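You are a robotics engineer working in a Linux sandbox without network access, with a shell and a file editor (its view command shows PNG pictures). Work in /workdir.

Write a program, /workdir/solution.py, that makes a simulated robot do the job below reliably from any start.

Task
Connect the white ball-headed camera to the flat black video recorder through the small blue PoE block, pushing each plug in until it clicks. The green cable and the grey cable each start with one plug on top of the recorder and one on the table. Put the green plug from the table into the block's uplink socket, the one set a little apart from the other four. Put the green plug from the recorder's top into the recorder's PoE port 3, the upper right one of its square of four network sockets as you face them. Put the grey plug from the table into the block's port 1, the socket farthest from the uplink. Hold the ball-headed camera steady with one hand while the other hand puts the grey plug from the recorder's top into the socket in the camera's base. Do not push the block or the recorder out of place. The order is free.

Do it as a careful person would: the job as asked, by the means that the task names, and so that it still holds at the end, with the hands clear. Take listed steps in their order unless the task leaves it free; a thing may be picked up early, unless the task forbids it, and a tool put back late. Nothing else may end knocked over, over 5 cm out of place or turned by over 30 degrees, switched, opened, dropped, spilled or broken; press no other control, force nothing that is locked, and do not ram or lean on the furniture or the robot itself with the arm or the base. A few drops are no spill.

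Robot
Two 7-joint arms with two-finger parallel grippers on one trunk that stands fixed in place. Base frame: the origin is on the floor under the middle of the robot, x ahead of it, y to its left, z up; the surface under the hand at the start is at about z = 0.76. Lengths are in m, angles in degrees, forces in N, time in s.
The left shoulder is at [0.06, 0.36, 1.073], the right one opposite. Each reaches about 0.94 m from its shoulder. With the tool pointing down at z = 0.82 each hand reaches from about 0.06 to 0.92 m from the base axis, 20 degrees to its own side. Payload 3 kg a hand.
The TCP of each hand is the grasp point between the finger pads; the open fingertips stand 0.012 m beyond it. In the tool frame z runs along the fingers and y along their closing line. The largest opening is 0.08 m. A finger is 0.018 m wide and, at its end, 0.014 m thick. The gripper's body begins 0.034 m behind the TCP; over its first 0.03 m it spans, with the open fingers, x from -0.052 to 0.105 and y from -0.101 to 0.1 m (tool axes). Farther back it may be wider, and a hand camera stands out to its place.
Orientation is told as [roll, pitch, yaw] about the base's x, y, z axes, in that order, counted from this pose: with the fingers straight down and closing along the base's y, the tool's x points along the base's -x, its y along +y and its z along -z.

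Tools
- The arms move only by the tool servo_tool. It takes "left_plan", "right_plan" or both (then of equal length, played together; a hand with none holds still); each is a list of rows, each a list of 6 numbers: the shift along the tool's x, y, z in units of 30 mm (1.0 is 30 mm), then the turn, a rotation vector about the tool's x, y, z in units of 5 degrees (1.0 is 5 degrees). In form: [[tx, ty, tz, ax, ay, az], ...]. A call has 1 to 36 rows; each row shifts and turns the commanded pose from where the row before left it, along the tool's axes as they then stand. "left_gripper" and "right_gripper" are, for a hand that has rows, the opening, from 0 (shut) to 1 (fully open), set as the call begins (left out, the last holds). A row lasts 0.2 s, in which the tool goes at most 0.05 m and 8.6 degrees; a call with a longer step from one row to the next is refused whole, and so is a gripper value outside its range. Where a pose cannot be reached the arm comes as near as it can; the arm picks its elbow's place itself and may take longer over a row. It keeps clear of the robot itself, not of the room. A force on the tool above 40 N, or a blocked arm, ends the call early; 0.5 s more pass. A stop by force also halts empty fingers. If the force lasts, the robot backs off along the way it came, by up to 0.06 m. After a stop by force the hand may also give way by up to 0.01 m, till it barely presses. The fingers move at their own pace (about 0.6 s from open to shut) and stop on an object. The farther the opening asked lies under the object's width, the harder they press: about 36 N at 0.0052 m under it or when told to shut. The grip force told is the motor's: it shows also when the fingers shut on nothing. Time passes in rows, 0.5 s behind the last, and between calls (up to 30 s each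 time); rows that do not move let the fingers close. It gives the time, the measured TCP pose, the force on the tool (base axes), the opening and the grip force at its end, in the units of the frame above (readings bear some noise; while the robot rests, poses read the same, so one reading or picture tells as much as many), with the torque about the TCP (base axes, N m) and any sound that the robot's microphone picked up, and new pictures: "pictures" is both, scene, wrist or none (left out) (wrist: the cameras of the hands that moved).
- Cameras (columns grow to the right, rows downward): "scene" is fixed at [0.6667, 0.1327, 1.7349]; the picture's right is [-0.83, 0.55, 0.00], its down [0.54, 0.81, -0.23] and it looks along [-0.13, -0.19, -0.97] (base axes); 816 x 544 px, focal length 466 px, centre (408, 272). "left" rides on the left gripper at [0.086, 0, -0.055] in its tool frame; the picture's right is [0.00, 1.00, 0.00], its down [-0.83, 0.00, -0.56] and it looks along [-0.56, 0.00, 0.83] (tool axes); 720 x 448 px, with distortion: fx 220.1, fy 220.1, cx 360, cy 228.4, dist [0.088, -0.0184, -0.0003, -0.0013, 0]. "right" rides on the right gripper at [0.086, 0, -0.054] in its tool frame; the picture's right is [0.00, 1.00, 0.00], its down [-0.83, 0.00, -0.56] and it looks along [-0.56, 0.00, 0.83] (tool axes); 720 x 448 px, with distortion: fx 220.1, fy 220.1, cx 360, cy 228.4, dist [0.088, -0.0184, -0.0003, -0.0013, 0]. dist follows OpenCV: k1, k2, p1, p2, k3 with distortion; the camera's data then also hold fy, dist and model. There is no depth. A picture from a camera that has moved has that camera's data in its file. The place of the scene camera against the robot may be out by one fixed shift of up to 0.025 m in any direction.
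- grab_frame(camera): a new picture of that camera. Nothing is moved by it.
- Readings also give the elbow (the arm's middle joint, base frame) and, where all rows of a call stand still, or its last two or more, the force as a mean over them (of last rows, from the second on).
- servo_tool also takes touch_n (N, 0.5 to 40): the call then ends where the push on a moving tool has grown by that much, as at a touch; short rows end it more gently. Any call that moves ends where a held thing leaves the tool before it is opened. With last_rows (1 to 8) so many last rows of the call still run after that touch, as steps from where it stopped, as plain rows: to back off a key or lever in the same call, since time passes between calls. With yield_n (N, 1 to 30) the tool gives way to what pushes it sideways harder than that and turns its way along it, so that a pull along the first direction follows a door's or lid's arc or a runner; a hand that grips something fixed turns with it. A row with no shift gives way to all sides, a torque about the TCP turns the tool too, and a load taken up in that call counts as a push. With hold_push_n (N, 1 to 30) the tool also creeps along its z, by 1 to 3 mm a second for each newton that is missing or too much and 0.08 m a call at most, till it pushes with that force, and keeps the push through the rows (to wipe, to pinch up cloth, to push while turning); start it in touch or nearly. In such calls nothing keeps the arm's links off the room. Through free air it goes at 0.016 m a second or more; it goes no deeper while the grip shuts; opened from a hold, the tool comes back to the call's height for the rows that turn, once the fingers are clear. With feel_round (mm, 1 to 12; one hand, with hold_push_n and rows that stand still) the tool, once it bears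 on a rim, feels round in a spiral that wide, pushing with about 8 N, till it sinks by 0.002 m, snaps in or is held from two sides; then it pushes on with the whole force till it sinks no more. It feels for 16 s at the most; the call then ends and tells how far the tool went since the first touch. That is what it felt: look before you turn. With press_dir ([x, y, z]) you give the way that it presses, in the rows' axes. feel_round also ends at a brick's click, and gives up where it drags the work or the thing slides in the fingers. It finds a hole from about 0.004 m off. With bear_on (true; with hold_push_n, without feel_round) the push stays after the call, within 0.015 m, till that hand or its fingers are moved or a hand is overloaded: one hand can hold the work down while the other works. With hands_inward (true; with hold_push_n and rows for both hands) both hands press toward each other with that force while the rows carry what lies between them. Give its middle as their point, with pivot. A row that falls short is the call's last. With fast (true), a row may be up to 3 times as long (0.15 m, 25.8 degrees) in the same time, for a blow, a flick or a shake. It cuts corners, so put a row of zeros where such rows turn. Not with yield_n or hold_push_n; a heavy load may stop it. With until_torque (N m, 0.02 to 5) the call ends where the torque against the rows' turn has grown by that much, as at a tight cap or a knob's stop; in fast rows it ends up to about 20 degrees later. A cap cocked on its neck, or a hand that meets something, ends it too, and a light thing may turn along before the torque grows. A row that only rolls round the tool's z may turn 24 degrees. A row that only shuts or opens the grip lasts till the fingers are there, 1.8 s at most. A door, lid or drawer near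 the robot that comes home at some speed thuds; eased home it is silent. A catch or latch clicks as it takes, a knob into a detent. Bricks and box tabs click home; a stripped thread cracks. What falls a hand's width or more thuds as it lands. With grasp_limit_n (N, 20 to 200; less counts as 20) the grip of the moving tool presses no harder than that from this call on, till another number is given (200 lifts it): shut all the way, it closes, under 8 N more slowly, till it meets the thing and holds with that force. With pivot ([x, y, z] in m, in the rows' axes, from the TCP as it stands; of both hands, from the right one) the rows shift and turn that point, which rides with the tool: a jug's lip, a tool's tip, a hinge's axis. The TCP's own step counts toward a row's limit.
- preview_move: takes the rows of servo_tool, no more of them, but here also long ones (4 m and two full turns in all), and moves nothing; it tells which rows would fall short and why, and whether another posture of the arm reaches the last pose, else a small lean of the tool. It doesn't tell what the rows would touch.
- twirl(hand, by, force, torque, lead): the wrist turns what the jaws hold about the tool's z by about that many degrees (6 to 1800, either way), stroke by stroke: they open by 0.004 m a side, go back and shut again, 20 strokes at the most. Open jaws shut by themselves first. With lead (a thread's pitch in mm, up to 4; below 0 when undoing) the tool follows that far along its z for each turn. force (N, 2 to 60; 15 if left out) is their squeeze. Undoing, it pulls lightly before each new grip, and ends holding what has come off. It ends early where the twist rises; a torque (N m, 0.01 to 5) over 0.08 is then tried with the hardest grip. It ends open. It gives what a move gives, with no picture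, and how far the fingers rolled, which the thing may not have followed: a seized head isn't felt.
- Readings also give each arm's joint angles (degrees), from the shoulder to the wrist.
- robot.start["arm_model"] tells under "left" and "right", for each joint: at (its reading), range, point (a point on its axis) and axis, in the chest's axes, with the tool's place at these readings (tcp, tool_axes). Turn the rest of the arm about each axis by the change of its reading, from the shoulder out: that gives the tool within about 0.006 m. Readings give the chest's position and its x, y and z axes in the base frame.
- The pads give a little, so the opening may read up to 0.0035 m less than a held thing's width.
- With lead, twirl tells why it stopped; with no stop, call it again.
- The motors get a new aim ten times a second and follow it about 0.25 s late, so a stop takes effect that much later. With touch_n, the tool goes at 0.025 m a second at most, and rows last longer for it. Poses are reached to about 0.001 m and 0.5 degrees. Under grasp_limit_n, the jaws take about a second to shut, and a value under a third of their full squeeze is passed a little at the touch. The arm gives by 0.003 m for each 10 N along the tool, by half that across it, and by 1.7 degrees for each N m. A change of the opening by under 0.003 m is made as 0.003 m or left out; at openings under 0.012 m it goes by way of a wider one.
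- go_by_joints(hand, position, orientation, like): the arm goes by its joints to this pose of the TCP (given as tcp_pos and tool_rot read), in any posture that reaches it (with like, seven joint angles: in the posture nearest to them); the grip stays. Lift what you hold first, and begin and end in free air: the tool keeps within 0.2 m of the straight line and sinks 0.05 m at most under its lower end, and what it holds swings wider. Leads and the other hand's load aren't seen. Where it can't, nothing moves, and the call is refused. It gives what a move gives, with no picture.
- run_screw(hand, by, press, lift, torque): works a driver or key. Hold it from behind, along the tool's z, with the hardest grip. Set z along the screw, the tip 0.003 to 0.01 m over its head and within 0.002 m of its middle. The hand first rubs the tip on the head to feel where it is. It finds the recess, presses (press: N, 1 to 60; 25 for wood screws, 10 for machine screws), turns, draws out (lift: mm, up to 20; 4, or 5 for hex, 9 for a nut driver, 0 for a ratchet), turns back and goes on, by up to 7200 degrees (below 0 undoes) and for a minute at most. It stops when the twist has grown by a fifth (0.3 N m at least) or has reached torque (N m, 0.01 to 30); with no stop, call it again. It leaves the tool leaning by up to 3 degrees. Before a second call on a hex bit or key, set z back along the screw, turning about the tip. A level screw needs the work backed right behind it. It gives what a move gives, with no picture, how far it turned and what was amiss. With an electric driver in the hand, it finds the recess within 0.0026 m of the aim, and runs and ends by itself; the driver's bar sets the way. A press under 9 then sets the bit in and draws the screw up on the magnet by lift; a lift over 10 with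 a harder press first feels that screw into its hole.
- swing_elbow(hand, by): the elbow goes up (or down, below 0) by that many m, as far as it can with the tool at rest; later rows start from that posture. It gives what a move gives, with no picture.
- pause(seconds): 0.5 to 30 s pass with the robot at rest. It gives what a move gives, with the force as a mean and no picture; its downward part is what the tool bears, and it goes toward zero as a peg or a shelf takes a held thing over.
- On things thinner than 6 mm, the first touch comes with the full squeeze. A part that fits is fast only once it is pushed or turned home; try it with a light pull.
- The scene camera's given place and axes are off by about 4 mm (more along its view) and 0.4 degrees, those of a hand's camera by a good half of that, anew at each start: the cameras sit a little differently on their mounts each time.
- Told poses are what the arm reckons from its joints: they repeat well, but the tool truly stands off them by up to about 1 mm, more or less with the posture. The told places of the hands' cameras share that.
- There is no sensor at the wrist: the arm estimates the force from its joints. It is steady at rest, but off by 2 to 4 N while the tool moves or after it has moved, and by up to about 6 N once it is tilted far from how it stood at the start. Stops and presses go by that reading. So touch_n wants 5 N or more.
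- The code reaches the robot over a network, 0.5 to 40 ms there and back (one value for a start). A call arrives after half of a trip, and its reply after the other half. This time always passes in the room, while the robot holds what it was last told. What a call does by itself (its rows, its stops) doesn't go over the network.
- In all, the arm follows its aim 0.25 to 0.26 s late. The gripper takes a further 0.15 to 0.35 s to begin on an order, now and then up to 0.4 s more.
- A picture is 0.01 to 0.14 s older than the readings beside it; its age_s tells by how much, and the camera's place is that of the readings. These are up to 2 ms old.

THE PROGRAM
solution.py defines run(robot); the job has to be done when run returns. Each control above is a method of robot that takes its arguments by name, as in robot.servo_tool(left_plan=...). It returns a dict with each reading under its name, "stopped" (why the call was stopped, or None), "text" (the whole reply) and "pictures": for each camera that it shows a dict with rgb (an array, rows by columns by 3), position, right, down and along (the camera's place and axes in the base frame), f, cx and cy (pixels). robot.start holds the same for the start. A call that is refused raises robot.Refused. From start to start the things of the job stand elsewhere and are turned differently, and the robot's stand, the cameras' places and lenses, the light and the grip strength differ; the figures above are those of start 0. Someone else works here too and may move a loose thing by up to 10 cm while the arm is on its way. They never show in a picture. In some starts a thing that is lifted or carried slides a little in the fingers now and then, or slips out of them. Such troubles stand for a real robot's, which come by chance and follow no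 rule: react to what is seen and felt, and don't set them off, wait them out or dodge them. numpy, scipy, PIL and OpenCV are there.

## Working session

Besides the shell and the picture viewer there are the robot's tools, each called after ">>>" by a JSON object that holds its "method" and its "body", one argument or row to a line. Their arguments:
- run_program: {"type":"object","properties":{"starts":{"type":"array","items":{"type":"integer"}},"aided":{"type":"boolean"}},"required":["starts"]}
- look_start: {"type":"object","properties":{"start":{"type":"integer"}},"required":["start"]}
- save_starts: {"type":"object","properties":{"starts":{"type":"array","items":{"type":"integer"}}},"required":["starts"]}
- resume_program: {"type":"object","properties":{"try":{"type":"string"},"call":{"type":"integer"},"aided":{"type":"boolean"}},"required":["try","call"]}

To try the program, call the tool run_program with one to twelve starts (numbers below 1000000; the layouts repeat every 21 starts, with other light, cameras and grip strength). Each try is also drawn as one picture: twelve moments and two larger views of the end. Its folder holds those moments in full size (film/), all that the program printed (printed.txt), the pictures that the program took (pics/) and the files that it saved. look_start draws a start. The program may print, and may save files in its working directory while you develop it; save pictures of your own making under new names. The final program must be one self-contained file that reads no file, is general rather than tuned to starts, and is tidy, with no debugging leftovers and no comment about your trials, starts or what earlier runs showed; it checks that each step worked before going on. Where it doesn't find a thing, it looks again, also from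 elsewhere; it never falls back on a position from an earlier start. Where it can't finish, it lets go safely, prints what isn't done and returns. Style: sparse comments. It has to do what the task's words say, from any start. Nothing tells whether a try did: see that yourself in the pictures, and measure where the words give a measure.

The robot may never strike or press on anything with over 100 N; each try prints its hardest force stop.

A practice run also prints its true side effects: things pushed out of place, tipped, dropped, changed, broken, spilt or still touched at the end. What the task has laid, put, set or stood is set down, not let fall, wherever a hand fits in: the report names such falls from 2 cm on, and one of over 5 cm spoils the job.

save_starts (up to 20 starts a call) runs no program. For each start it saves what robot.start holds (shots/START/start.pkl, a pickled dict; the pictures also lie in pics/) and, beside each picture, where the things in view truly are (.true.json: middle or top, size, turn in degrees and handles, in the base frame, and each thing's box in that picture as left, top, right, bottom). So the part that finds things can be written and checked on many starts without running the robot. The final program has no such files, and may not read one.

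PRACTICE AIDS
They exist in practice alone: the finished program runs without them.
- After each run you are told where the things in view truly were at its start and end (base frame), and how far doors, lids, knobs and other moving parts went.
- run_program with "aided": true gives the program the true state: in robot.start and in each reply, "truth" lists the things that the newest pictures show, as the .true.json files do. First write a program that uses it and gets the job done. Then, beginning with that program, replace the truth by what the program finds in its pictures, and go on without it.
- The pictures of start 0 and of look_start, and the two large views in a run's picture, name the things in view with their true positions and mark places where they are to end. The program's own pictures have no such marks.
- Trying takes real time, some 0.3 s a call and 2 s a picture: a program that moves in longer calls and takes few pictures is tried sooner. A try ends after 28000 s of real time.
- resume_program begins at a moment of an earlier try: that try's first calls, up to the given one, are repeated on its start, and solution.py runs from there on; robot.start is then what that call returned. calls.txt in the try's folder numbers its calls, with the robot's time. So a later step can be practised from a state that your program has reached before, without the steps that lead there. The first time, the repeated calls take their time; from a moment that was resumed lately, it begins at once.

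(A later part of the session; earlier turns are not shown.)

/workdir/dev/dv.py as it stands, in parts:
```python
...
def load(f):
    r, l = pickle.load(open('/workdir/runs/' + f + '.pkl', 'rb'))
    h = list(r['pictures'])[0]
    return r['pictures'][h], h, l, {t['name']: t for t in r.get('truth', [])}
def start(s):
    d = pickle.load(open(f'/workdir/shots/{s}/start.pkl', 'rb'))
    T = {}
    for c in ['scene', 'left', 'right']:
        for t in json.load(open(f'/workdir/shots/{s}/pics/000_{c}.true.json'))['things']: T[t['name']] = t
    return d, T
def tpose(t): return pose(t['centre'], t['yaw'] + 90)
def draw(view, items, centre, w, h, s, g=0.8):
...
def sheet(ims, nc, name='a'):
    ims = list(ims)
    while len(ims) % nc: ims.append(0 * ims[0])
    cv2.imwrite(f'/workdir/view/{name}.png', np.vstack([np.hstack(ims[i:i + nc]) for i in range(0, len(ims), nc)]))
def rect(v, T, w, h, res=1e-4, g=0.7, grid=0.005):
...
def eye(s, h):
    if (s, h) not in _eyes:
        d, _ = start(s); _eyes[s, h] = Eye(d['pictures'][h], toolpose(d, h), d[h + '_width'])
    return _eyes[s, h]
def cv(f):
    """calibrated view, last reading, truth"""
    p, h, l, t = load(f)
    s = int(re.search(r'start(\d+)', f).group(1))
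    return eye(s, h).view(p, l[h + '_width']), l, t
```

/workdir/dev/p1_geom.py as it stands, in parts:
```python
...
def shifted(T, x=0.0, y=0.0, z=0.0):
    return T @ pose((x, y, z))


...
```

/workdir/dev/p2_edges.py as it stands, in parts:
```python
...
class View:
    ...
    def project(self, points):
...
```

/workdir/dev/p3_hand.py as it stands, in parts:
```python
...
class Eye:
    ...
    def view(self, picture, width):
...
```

View /workdir/view/a.png

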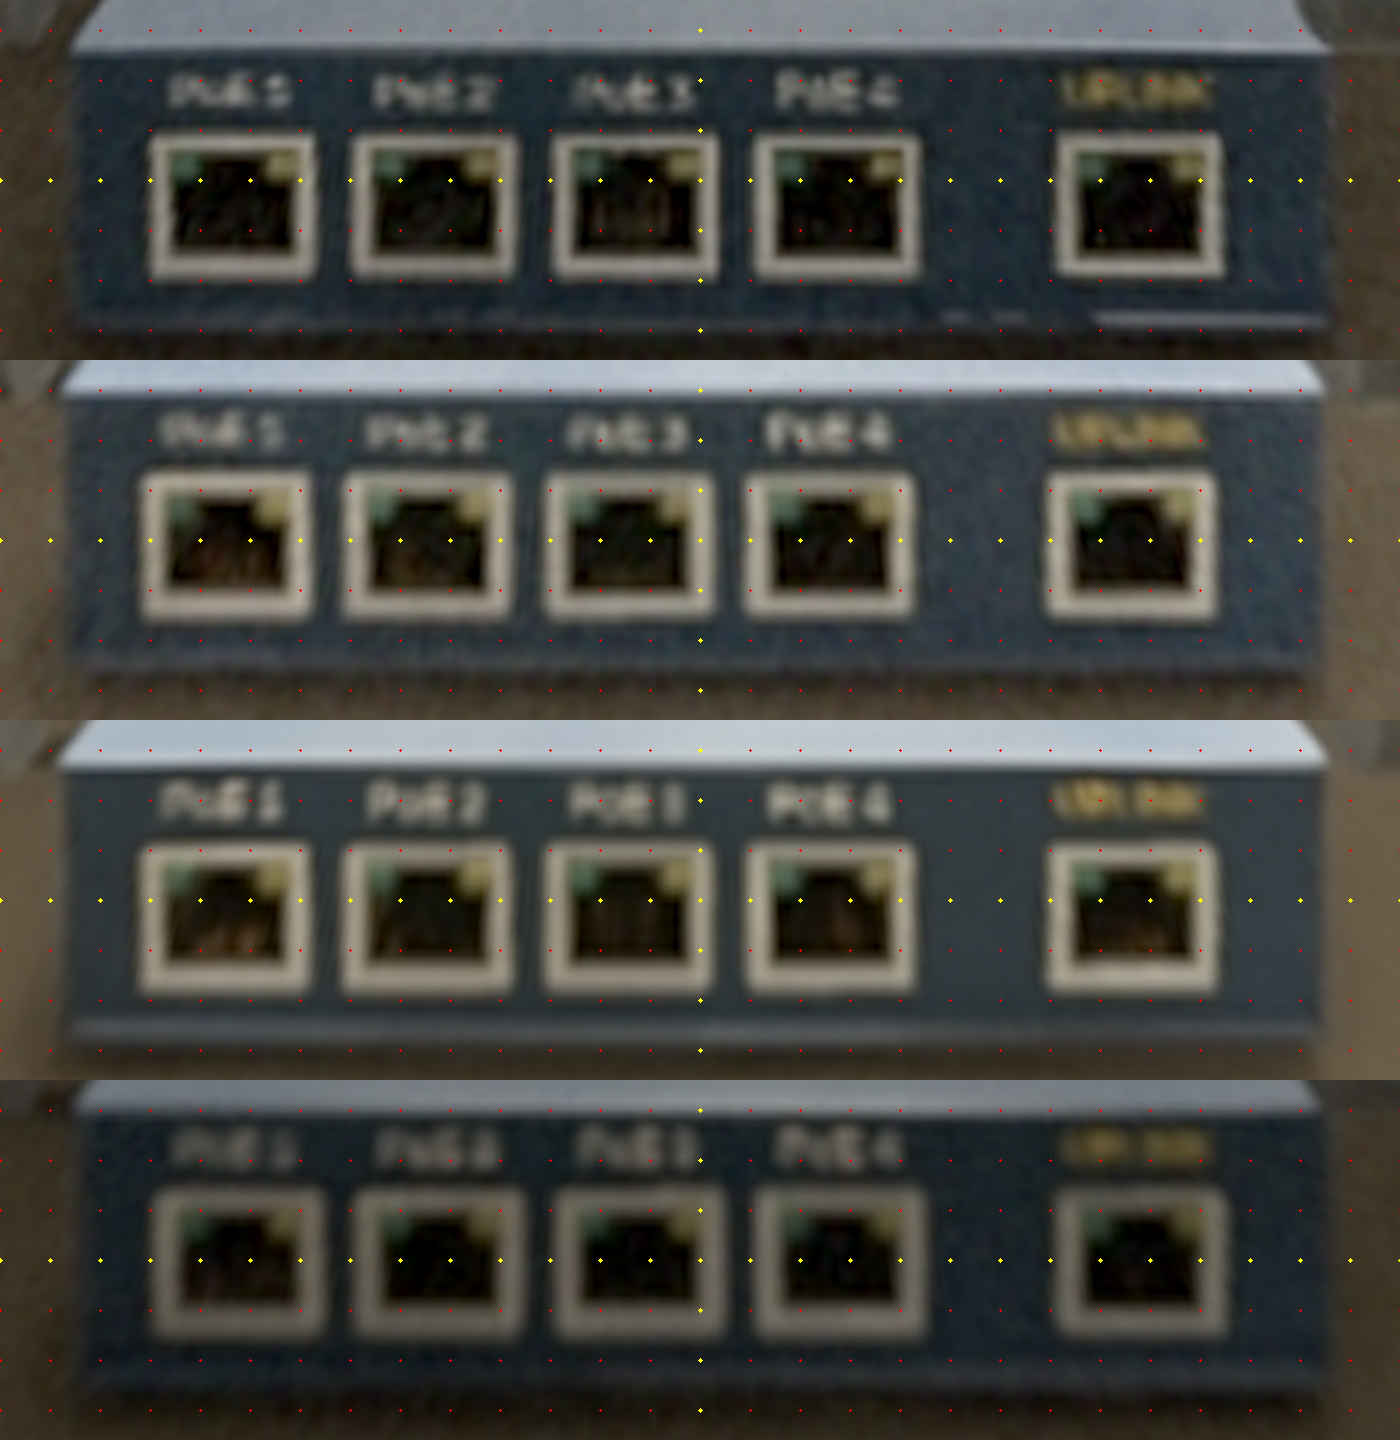

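```bash
cd /workdir && cat >> dev/dv.py <<'E'
FACE=np.eye(4); FACE[:3,:3]=np.array([[0,0,-1],[-1,0,0],[0,1,0]],float)
E
cat > /tmp/a.py <<'E'
exec(open('/workdir/dev/dv.py').read())
ims=[]
for s in [17,0,8,9,1,4]:
    v,l,t=cv(f'007_start{s}/s4')
    P=tpose(t['third poe port']); print(t['third poe port'])
    ims.append(rect(v, shifted(P,-0.0075,-0.06,-0.005)@FACE, 0.32,0.056,2e-4,0.6,0.01))
sheet(ims,1)
E
python3 /tmp/a.py
```

```text
{'name': 'third poe port', 'centre': [0.625, -0.244, 0.791], 'size': [0.016, 0.013, 0.015], 'yaw': -55.0, 'tilt': 90, 'foot_top_z': [0.785, 0.798]}
{'name': 'third poe port', 'centre': [0.625, -0.294, 0.791], 'size': [0.016, 0.013, 0.015], 'yaw': -55.0, 'tilt': 90, 'foot_top_z': [0.785, 0.798]}
{'name': 'third poe port', 'centre': [0.625, -0.294, 0.791], 'size': [0.016, 0.013, 0.015], 'yaw': -55.0, 'tilt': 90, 'foot_top_z': [0.785, 0.798]}
{'name': 'third poe port', 'centre': [0.675, -0.244, 0.791], 'size': [0.016, 0.013, 0.015], 'yaw': -55.0, 'tilt': 90, 'foot_top_z': [0.785, 0.798]}
{'name': 'third poe port', 'centre': [0.625, -0.294, 0.791], 'size': [0.016, 0.013, 0.015], 'yaw': -55.0, 'tilt': 90, 'foot_top_z': [0.785, 0.798]}
{'name': 'third poe port', 'centre': [0.725, -0.244, 0.791], 'size': [0.016, 0.013, 0.015], 'yaw': -55.0, 'tilt': 90, 'foot_top_z': [0.785, 0.798]}
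```

View /workdir/view/a.png

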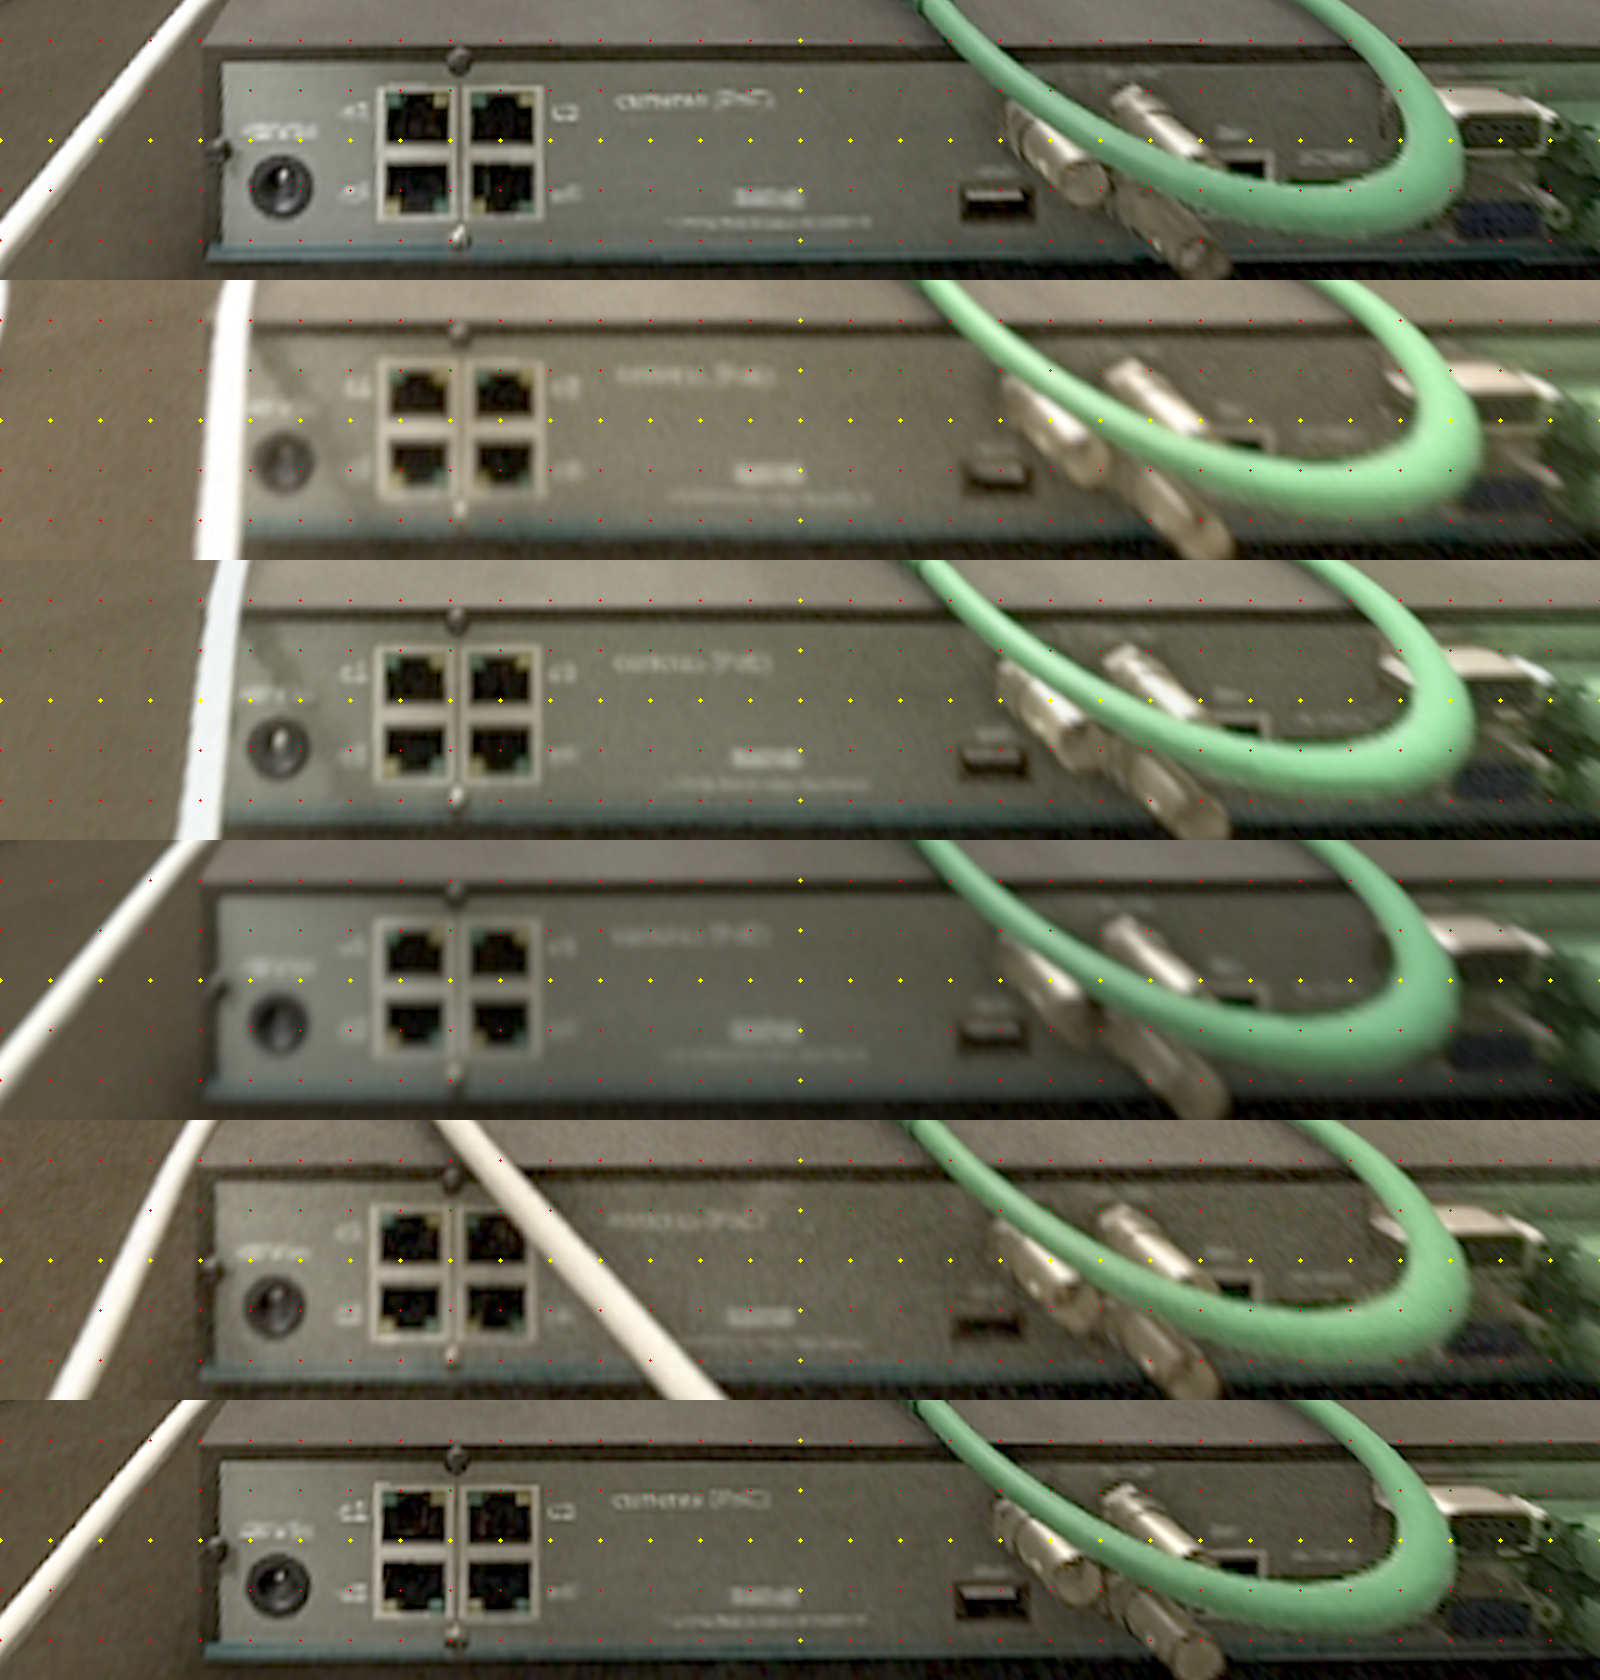

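```bash
cd /workdir && cat > /tmp/a.py <<'E'
exec(open('/workdir/dev/dv.py').read())
ims=[]
for s in [17,0,9,4]:
  for k in ['d4','d5','d6','d7']:
    v,l,t=cv(f'007_start{s}/{k}')
    if 'turret camera network port' not in t: ims.append(np.zeros((300,400,3),np.uint8)); continue
    P=tpose(t['turret camera network port']); 
    if k=='d5': print(t['turret camera network port'], t['turret camera'])
    ims.append(draw(v,[],v.project(P[:3,3])+[0,5],100,75,4))
sheet(ims,4)
E
python3 /tmp/a.py
```

```text
{'name': 'turret camera network port', 'centre': [0.566, 0.02, 0.771], 'size': [0.016, 0.013, 0.015], 'yaw': -90.0, 'tilt': 90, 'foot_top_z': [0.765, 0.778]} {'name': 'turret camera', 'centre': [0.61, 0.02, 0.776], 'size': [0.09, 0.104, 0.033], 'yaw': -90.0, 'tilt': 0, 'foot_top_z': [0.76, 0.793]}
{'name': 'turret camera network port', 'centre': [0.616, 0.02, 0.771], 'size': [0.016, 0.013, 0.015], 'yaw': -90.0, 'tilt': 90, 'foot_top_z': [0.765, 0.778]} {'name': 'turret camera', 'centre': [0.66, 0.02, 0.776], 'size': [0.09, 0.104, 0.033], 'yaw': -90.0, 'tilt': 0, 'foot_top_z': [0.76, 0.793]}
{'name': 'turret camera network port', 'centre': [0.666, 0.02, 0.771], 'size': [0.016, 0.013, 0.015], 'yaw': -90.0, 'tilt': 90, 'foot_top_z': [0.765, 0.778]} {'name': 'turret camera', 'centre': [0.71, 0.02, 0.776], 'size': [0.09, 0.104, 0.033], 'yaw': -90.0, 'tilt': 0, 'foot_top_z': [0.76, 0.793]}
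```

View /workdir/view/a.png

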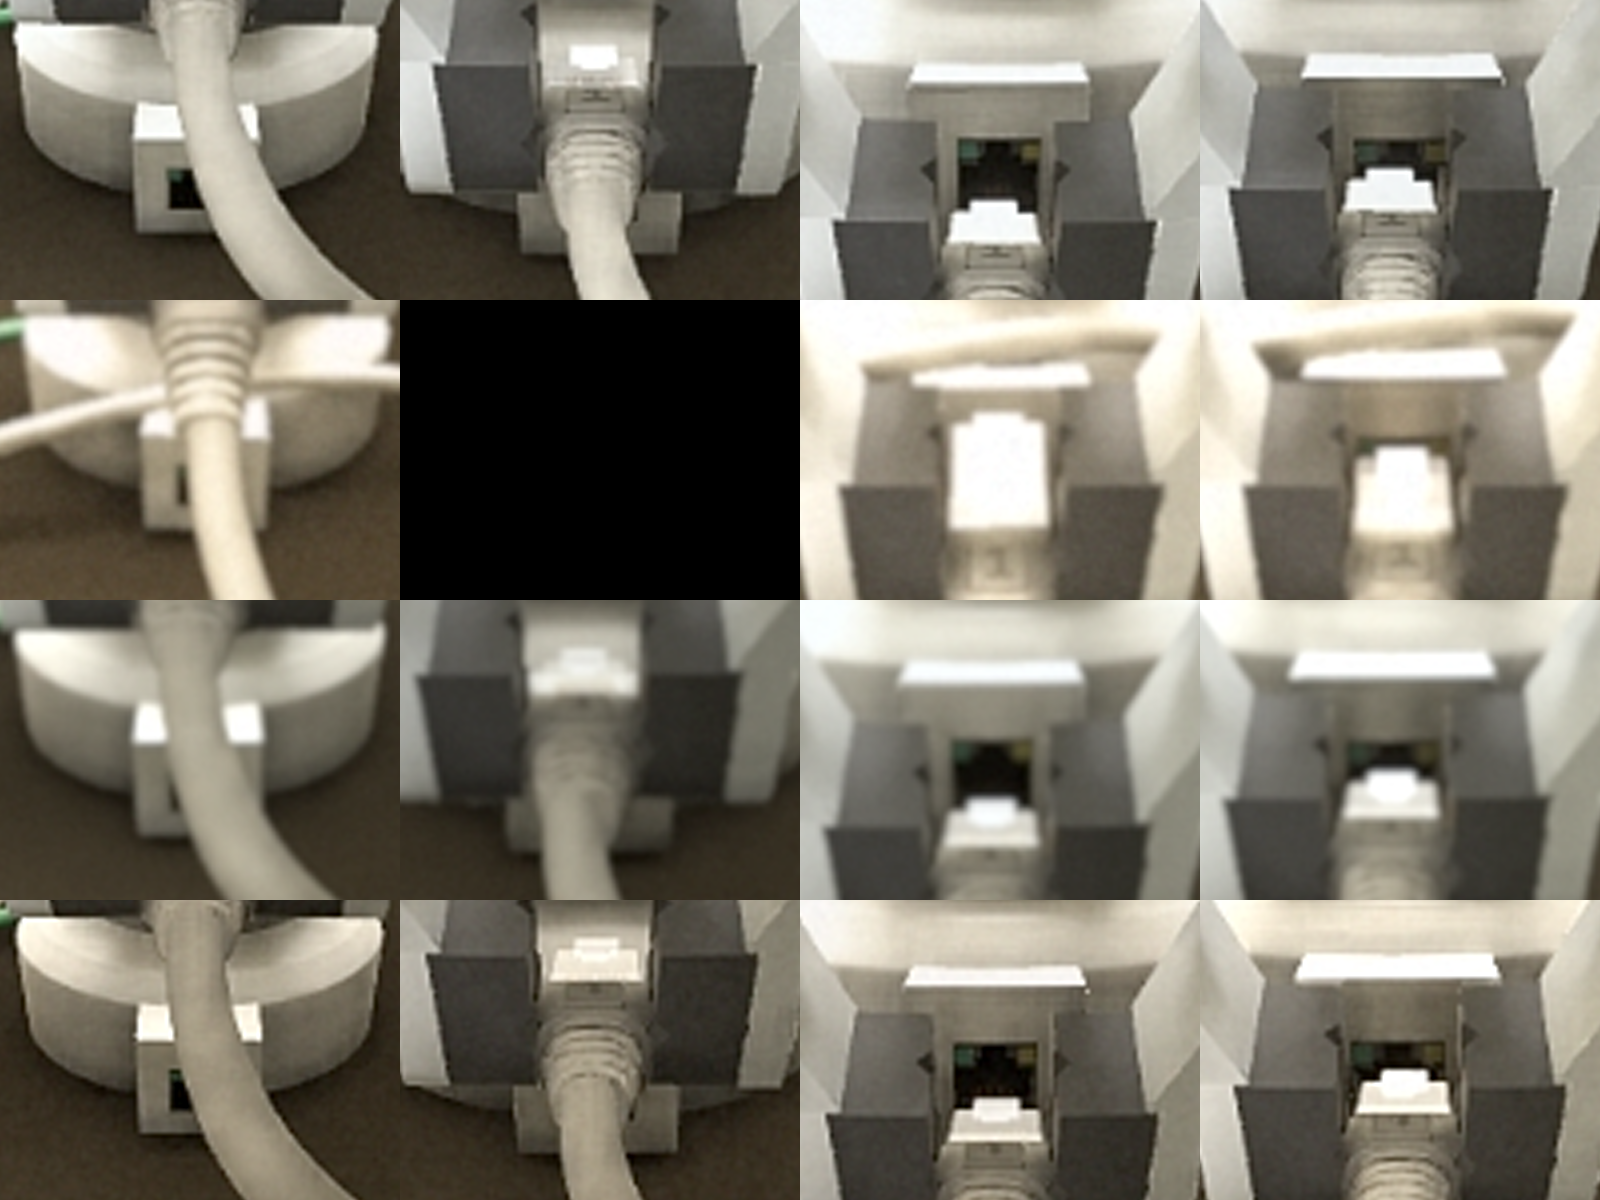

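```bash
cd /workdir && cat > /tmp/a.py <<'E'
exec(open('/workdir/dev/dv.py').read())
ims=[]
for s,tag,name in [(17,'b','second grey network plug'),(17,'c','first green network plug'),(4,'c','first green network plug'),(8,'b','second grey network plug'),(9,'d','first grey network plug')]:
  for k in '0123':
    v,l,t=cv(f'007_start{s}/{tag}{k}')
    if name not in t: ims.append(np.zeros((320,400,3),np.uint8)); continue
    P=tpose(t[name]); 
    if k=='1': print(t[name], t.get(name+' latch'))
    ims.append(draw(v,[],v.project(P[:3,3]),80,64,5))
sheet(ims,4)
E
python3 /tmp/a.py
```

```text
{'name': 'second grey network plug', 'centre': [0.69, 0.29, 0.765], 'size': [0.013, 0.01, 0.045], 'yaw': -90.0, 'tilt': 89, 'foot_top_z': [0.759, 0.77]} {'name': 'second grey network plug latch', 'centre': [0.704, 0.29, 0.77], 'handles': [[0.695, 0.29, 0.772]], 'moves': 'turns', 'axis': [0.0, -1.0, 0.0], 'pivot': [0.712, 0.29, 0.768], 'now': -0.0, 'shut_open': [0.0, 8.0]}
{'name': 'first green network plug', 'centre': [0.691, -0.306, 0.813], 'size': [0.013, 0.01, 0.045], 'yaw': -55.0, 'tilt': 94, 'foot_top_z': [0.806, 0.819]} {'name': 'first green network plug latch', 'centre': [0.702, -0.298, 0.819], 'handles': [[0.695, -0.303, 0.82]], 'moves': 'turns', 'axis': [0.57, -0.82, 0.02], 'pivot': [0.709, -0.294, 0.818], 'now': -0.0, 'shut_open': [0.0, 8.0]}
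{'name': 'first green network plug', 'centre': [0.792, -0.306, 0.813], 'size': [0.013, 0.01, 0.045], 'yaw': -55.0, 'tilt': 94, 'foot_top_z': [0.806, 0.819]} {'name': 'first green network plug latch', 'centre': [0.802, -0.298, 0.819], 'handles': [[0.795, -0.303, 0.82]], 'moves': 'turns', 'axis': [0.57, -0.82, 0.02], 'pivot': [0.809, -0.294, 0.818], 'now': -0.0, 'shut_open': [0.0, 8.0]}
{'name': 'second grey network plug', 'centre': [0.69, 0.24, 0.765], 'size': [0.013, 0.01, 0.045], 'yaw': -90.0, 'tilt': 89, 'foot_top_z': [0.76, 0.77]} {'name': 'second grey network plug latch', 'centre': [0.704, 0.24, 0.77], 'handles': [[0.695, 0.24, 0.772]], 'moves': 'turns', 'axis': [0.0, -1.0, 0.01], 'pivot': [0.712, 0.24, 0.768], 'now': -0.0, 'shut_open': [0.0, 8.0]}
{'name': 'first grey network plug', 'centre': [0.72, -0.18, 0.812], 'size': [0.013, 0.01, 0.045], 'yaw': -90.0, 'tilt': 89, 'foot_top_z': [0.806, 0.817]} {'name': 'first grey network plug latch', 'centre': [0.733, -0.18, 0.816], 'handles': [[0.725, -0.18, 0.819]], 'moves': 'turns', 'axis': [0.0, -1.0, 0.0], 'pivot': [0.741, -0.18, 0.815], 'now': -0.0, 'shut_open': [0.0, 8.0]}
```

View /workdir/view/a.png

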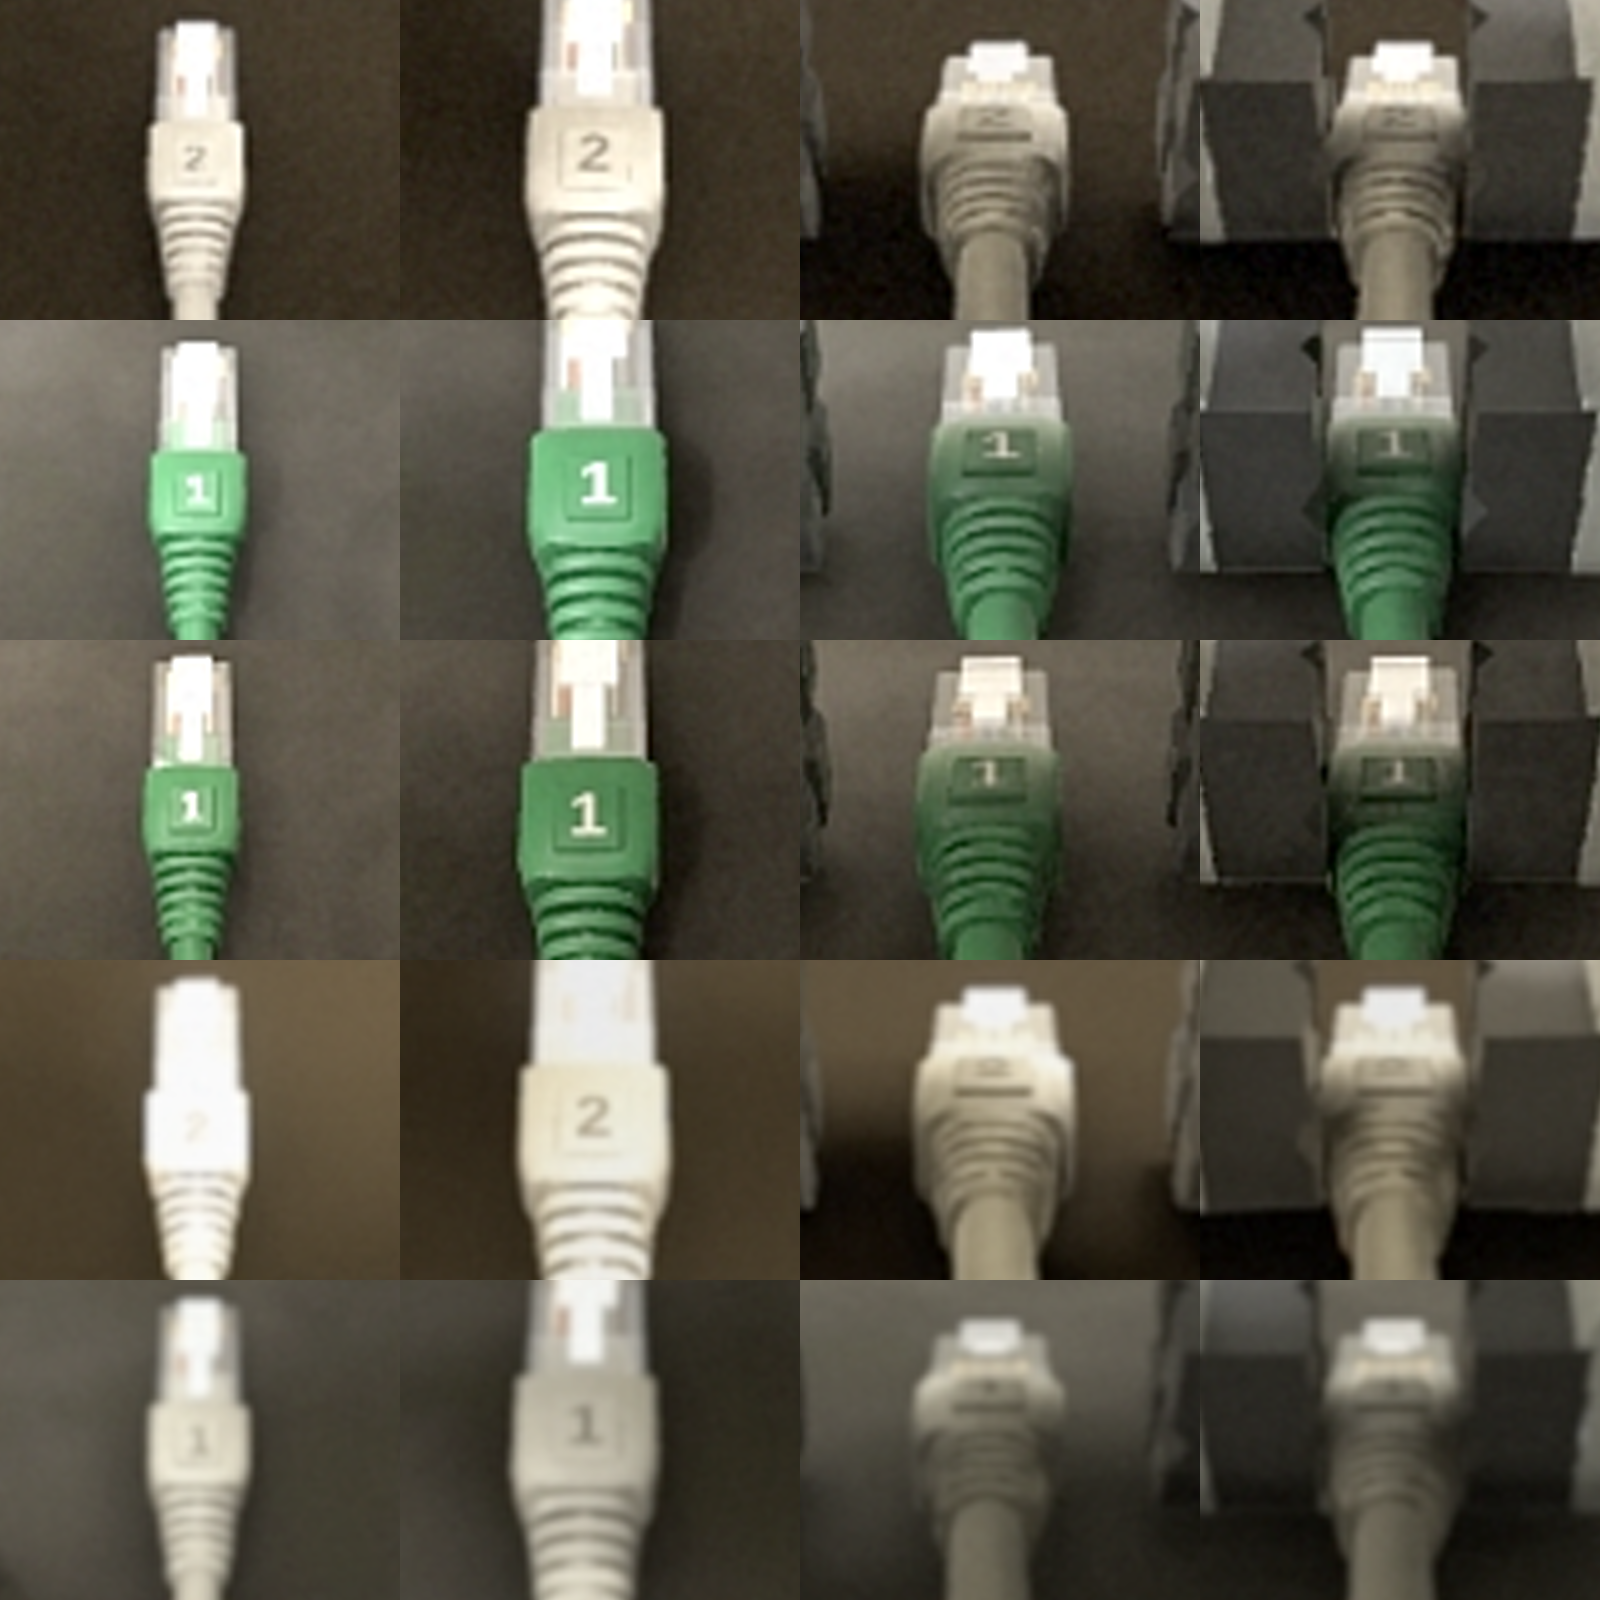

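```bash
cd /workdir && ls runs/006_start14 | head -80 | tr '\n' ' '; cut -c1-190 runs/006_start14/printed.txt | sed -n '1,75p'
```

```text
a0.pkl a1.pkl a2.pkl a3.pkl a4.pkl a5.pkl a6.pkl a7.pkl a8.pkl a9.pkl b0.pkl b1.pkl b2.pkl b3.pkl b4.pkl b5.pkl b6.pkl b7.pkl b8.pkl b9.pkl c0.pkl c1.pkl c2.pkl c3.pkl c4.pkl c5.pkl c6.pkl c7.pkl c8.pkl c9.pkl calls.txt d0.pkl d1.pkl d2.pkl d3.pkl d4.pkl d5.pkl d6.pkl d7.pkl d8.pkl d9.pkl film film.png h0.pkl h1.pkl h2.pkl h3.pkl pics printed.txt solution.py x.pkl go left t 2.5 want [0.7135 0.18   0.8457] err [-0.4  0.1 -0. ] 0.2 F [-1.5, 1.2, -0.4] w 0.0325  
    a0 second green network plug ([0.72, 0.18, 0.765], -90.0, 91, None)
go left t 3.5 want [0.7135 0.18   0.8007] err [-0.2 -0.3  0.8] 0.1 F [-0.5, -0.2, -0.4] w 0.0325  
    a1 second green network plug ([0.72, 0.18, 0.765], -90.0, 91, None)
go left t 4.7 want [0.7135 0.18   0.7757] err [ 0.7 -0.5  0.4] 0.0 F [0.0, 1.3, 0.5] w 0.0325  
    a2 second green network plug ([0.72, 0.18, 0.765], -90.0, 91, None)
go left t 6.5 want [0.7135 0.18   0.7757] err [ 0.5 -0.2 -0. ] 0.0 F [-0.3, 1.2, -1.0] w 0.0125  
    a3 second green network plug ([0.72, 0.179, 0.765], -90.0, 90, None)
go left t 8.3 want [0.7685 0.209  0.8137] err [ 0.  -1.3  0.4] 0.1 F [-1.5, 1.5, -0.5] w 0.0125  
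    a4 second green network plug ([0.775, 0.207, 0.803], -90.0, 90, None)
    a4 poe block uplink port ([0.843, 0.209, 0.774], -90.0, 90, None)
go left t 9.3 want [0.7785 0.209  0.7957] err [ 0.  -0.4  0.2] 0.0 F [-0.8, -0.1, -0.7] w 0.0125  
    a5 second green network plug ([0.785, 0.208, 0.785], -90.0, 90, None)
    a5 poe block uplink port ([0.843, 0.209, 0.774], -90.0, 90, None)
go left t 10.5 want [0.7985 0.209  0.7837] err [ 0.1 -0.6 -0.2] 0.0 F [-1.6, 1.5, -0.7] w 0.0125  
    a6 second green network plug ([0.805, 0.208, 0.773], -90.0, 90, None)
    a6 poe block uplink port ([0.843, 0.209, 0.774], -90.0, 90, None)
go left t 12.1 want [0.8125 0.209  0.7837] err [-0.4 -0.5 -0.2] 0.0 F [-2.2, 0.5, 0.9] w 0.0125  
    a7 second green network plug ([0.819, 0.207, 0.773], -90.0, 90, None)
    a7 poe block uplink port ([0.846, 0.208, 0.774], -88.0, 90, None)
go left t 12.9 want [0.8155 0.209  0.7837] err [ 0.  -0.8 -0.1] 0.0 F [-1.4, 0.4, 0.5] w 0.0125  
go left t 13.6 want [0.8165 0.209  0.7837] err [ 0.  -0.2 -0.1] 0.0 F [-1.4, 0.2, 0.2] w 0.0125  
go left t 14.4 want [0.8175 0.209  0.7837] err [-0.1 -0.2 -0.2] 0.0 F [-2.5, 0.2, -0.5] w 0.0125  
go left t 15.1 want [0.8185 0.209  0.7837] err [ 0.1 -0.6 -0.2] 0.0 F [-2.5, 1.1, -1.0] w 0.0125  
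go left t 15.9 want [0.8195 0.209  0.7837] err [-0.4 -0.3 -0.2] 0.1 F [-2.6, 0.1, -1.0] w 0.0125  
go left t 16.6 want [0.8205 0.209  0.7837] err [-0.1 -0.2 -0.2] 0.0 F [-2.3, -0.2, -0.8] w 0.0125  
go left t 17.4 want [0.8215 0.209  0.7837] err [-0.1 -0.4  0.1] 0.1 F [-0.3, 0.5, -1.4] w 0.0125  snap
    a8 second green network plug ([0.828, 0.208, 0.773], -90.0, 90, None)
    a8 poe block uplink port ([0.846, 0.208, 0.774], -90.0, 90, None)
go left t 19.1 want [0.8215 0.209  0.7837] err [ 0.  -0.4  0.1] 0.1 F [-0.6, 0.1, -1.3] w 0.0205  
go left t 20.1 want [0.8215 0.209  0.8437] err [ 0.  -0.4 -0.2] 0.0 F [-1.1, 1.1, -1.3] w 0.0205  
    a9 second green network plug ([0.828, 0.208, 0.773], -90.0, 90, None)
    a9 poe block uplink port ([0.846, 0.208, 0.774], -90.0, 90, None)
go left t 21.7 want [0.6835 0.29   0.8457] err [-0.8 -0.2 -0.2] 0.1 F [-1.0, -0.7, -0.5] w 0.0325  
    b0 second grey network plug ([0.69, 0.29, 0.765], -90.0, 89, None)
go left t 22.7 want [0.6835 0.29   0.8007] err [ 0.5 -0.1  0.1] 0.1 F [-0.5, 0.6, -1.0] w 0.0325  
    b1 second grey network plug ([0.69, 0.29, 0.765], -90.0, 89, None)
go left t 23.9 want [0.6835 0.29   0.7757] err [ 0.3 -0.5 -0.6] 0.0 F [-1.3, -1.3, 0.7] w 0.0325  
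    b2 second grey network plug ([0.69, 0.29, 0.765], -90.0, 89, None)
go left t 25.7 want [0.6835 0.29   0.7757] err [ 0.2 -0.4 -0.6] 0.0 F [-1.5, -0.4, 0.5] w 0.0125  
    b3 second grey network plug ([0.691, 0.289, 0.765], -91.0, 89, None)
go left t 27.7 want [0.7705 0.298  0.8137] err [ 0.3  0.1 -0.8] 0.1 F [-1.1, 1.3, 0.6] w 0.0125  
    b4 second grey network plug ([0.778, 0.297, 0.803], -91.0, 89, None)
    b4 first poe block port ([0.845, 0.298, 0.774], -90.0, 90, None)
go left t 28.7 want [0.7805 0.298  0.7957] err [ 0.4 -0.4 -0.7] 0.1 F [0.8, 0.6, 0.9] w 0.0125  
    b5 second grey network plug ([0.788, 0.297, 0.785], -91.0, 89, None)
    b5 first poe block port ([0.845, 0.298, 0.774], -90.0, 90, None)
go left t 29.9 want [0.8005 0.298  0.7837] err [ 0.3 -0.4 -0.2] 0.1 F [-1.3, 0.8, -0.2] w 0.0125  
    b6 second grey network plug ([0.808, 0.297, 0.773], -91.0, 89, None)
    b6 first poe block port ([0.845, 0.298, 0.774], -90.0, 90, None)
go left t 31.5 want [0.8145 0.298  0.7837] err [ 0.4  0.3 -0.5] 0.2 F [-1.8, 2.1, -0.4] w 0.0125  
    b7 second grey network plug ([0.822, 0.297, 0.773], -90.0, 89, None)
    b7 first poe block port ([0.852, 0.299, 0.774], -93.0, 90, None)
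go left t 32.3 want [0.8175 0.298  0.7837] err [ 0.4  0.1 -0.2] 0.0 F [-3.0, 1.4, 0.1] w 0.0125  
go left t 33.0 want [0.8185 0.298  0.7837] err [ 0.2 -0.2 -0.6] 0.1 F [-4.3, 1.3, 0.0] w 0.0125  
go left t 33.8 want [0.8195 0.298  0.7837] err [ 0.3 -0.4 -0.1] 0.0 F [-4.0, 1.9, -0.9] w 0.0125  
go left t 34.5 want [0.8205 0.298  0.7837] err [ 0.5 -0.4  0.1] 0.0 F [-3.2, 1.2, -0.9] w 0.0125  
go left t 35.3 want [0.8215 0.298  0.7837] err [ 0.5 -0.4  0.2] 0.0 F [-3.2, 0.7, -0.4] w 0.0125  
go left t 36.0 want [0.8225 0.298  0.7837] err [ 0.2 -0.6  0.2] 0.0 F [-2.8, 1.2, -0.3] w 0.0125  
go left t 36.8 want [0.8235 0.298  0.7837] err [-0.2 -0.1 -0.4] 0.1 F [-3.1, -0.4, -1.0] w 0.0125  
go left t 37.5 want [0.8245 0.298  0.7837] err [-0.1  0.2 -0.3] 0.1 F [-2.9, 0.5, -0.1] w 0.0125  
go left t 38.2 want [0.8255 0.298  0.7837] err [-0.2 -0.3 -0.1] 0.0 F [-3.4, 0.1, -0.3] w 0.0125  
go left t 39.0 want [0.8265 0.298  0.7837] err [-0.2 -0.1  0.1] 0.1 F [-2.7, 0.1, -0.4] w 0.0125  
go left t 39.7 want [0.8275 0.298  0.7837] err [ 0.2 -0.2  0.1] 0.0 F [-2.5, 0.5, -0.2] w 0.0125  
    b8 second grey network plug ([0.834, 0.297, 0.774], -91.0, 89, None)
    b8 first poe block port ([0.866, 0.301, 0.774], -100.0, 90, None)
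go left t 41.5 want [0.8275 0.298  0.7837] err [-0.1 -0.5 -0.5] 0.0 F [-1.3, 0.4, -0.4] w 0.0205  
go left t 42.5 want [0.8275 0.298  0.8437] err [ 0.5 -0.6 -1.1] 0.1 F [-0.5, 1.5, -1.2] w 0.0205  
    b9 second grey network plug ([0.828, 0.283, 0.765], -105.0, 91, None)
    b9 first poe block port ([0.866, 0.301, 0.774], -100.0, 90, None)
go left t 44.9 want [0.55 0.25 1.  ] err [ 0.5  0.1 -1.2] 0.2 F [-0.7, -0.6, 0.2] w 0.0205  
go right t 46.6 want [ 0.55 -0.25  0.9 ] err [ 0.  -0.6  0.1] 0.1 F [-1.3, 0.4, -1.3] w 0.08  
go right t 48.4 want [ 0.6857 -0.3097  0.8937] err [ 0.2 -0.4  0.1] 0.3 F [-1.0, 0.3, -0.5] w 0.0324  
    c0 first green network plug ([0.691, -0.306, 0.813], -55.0, 94, None)
go right t 49.4 want [ 0.6857 -0.3097  0.8487] err [-0.1  0.7  0.1] 0.2 F [-0.8, 0.3, 0.9] w 0.0324  
```

```bash
cd /workdir && cat > /tmp/a.py <<'E'
exec(open('/workdir/dev/dv.py').read())
ims=[]
for s in [0,1,2,3,5,8,10,14]:
    d,T=start(s)
    c=np.array(T['turret camera']['centre'])
    for h in HANDS:
        v=eye(s,h).view(d['pictures'][h],0.08)
        im=draw(v,[],v.project(c-[0.03,0,0]),160,130,2.5)
        cv2.putText(im,str(s),(5,25),0,0.9,(0,255,255),2)
        ims.append(im)
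sheet(ims,4)
E
python3 /tmp/a.py
```

```text
(no output)
```

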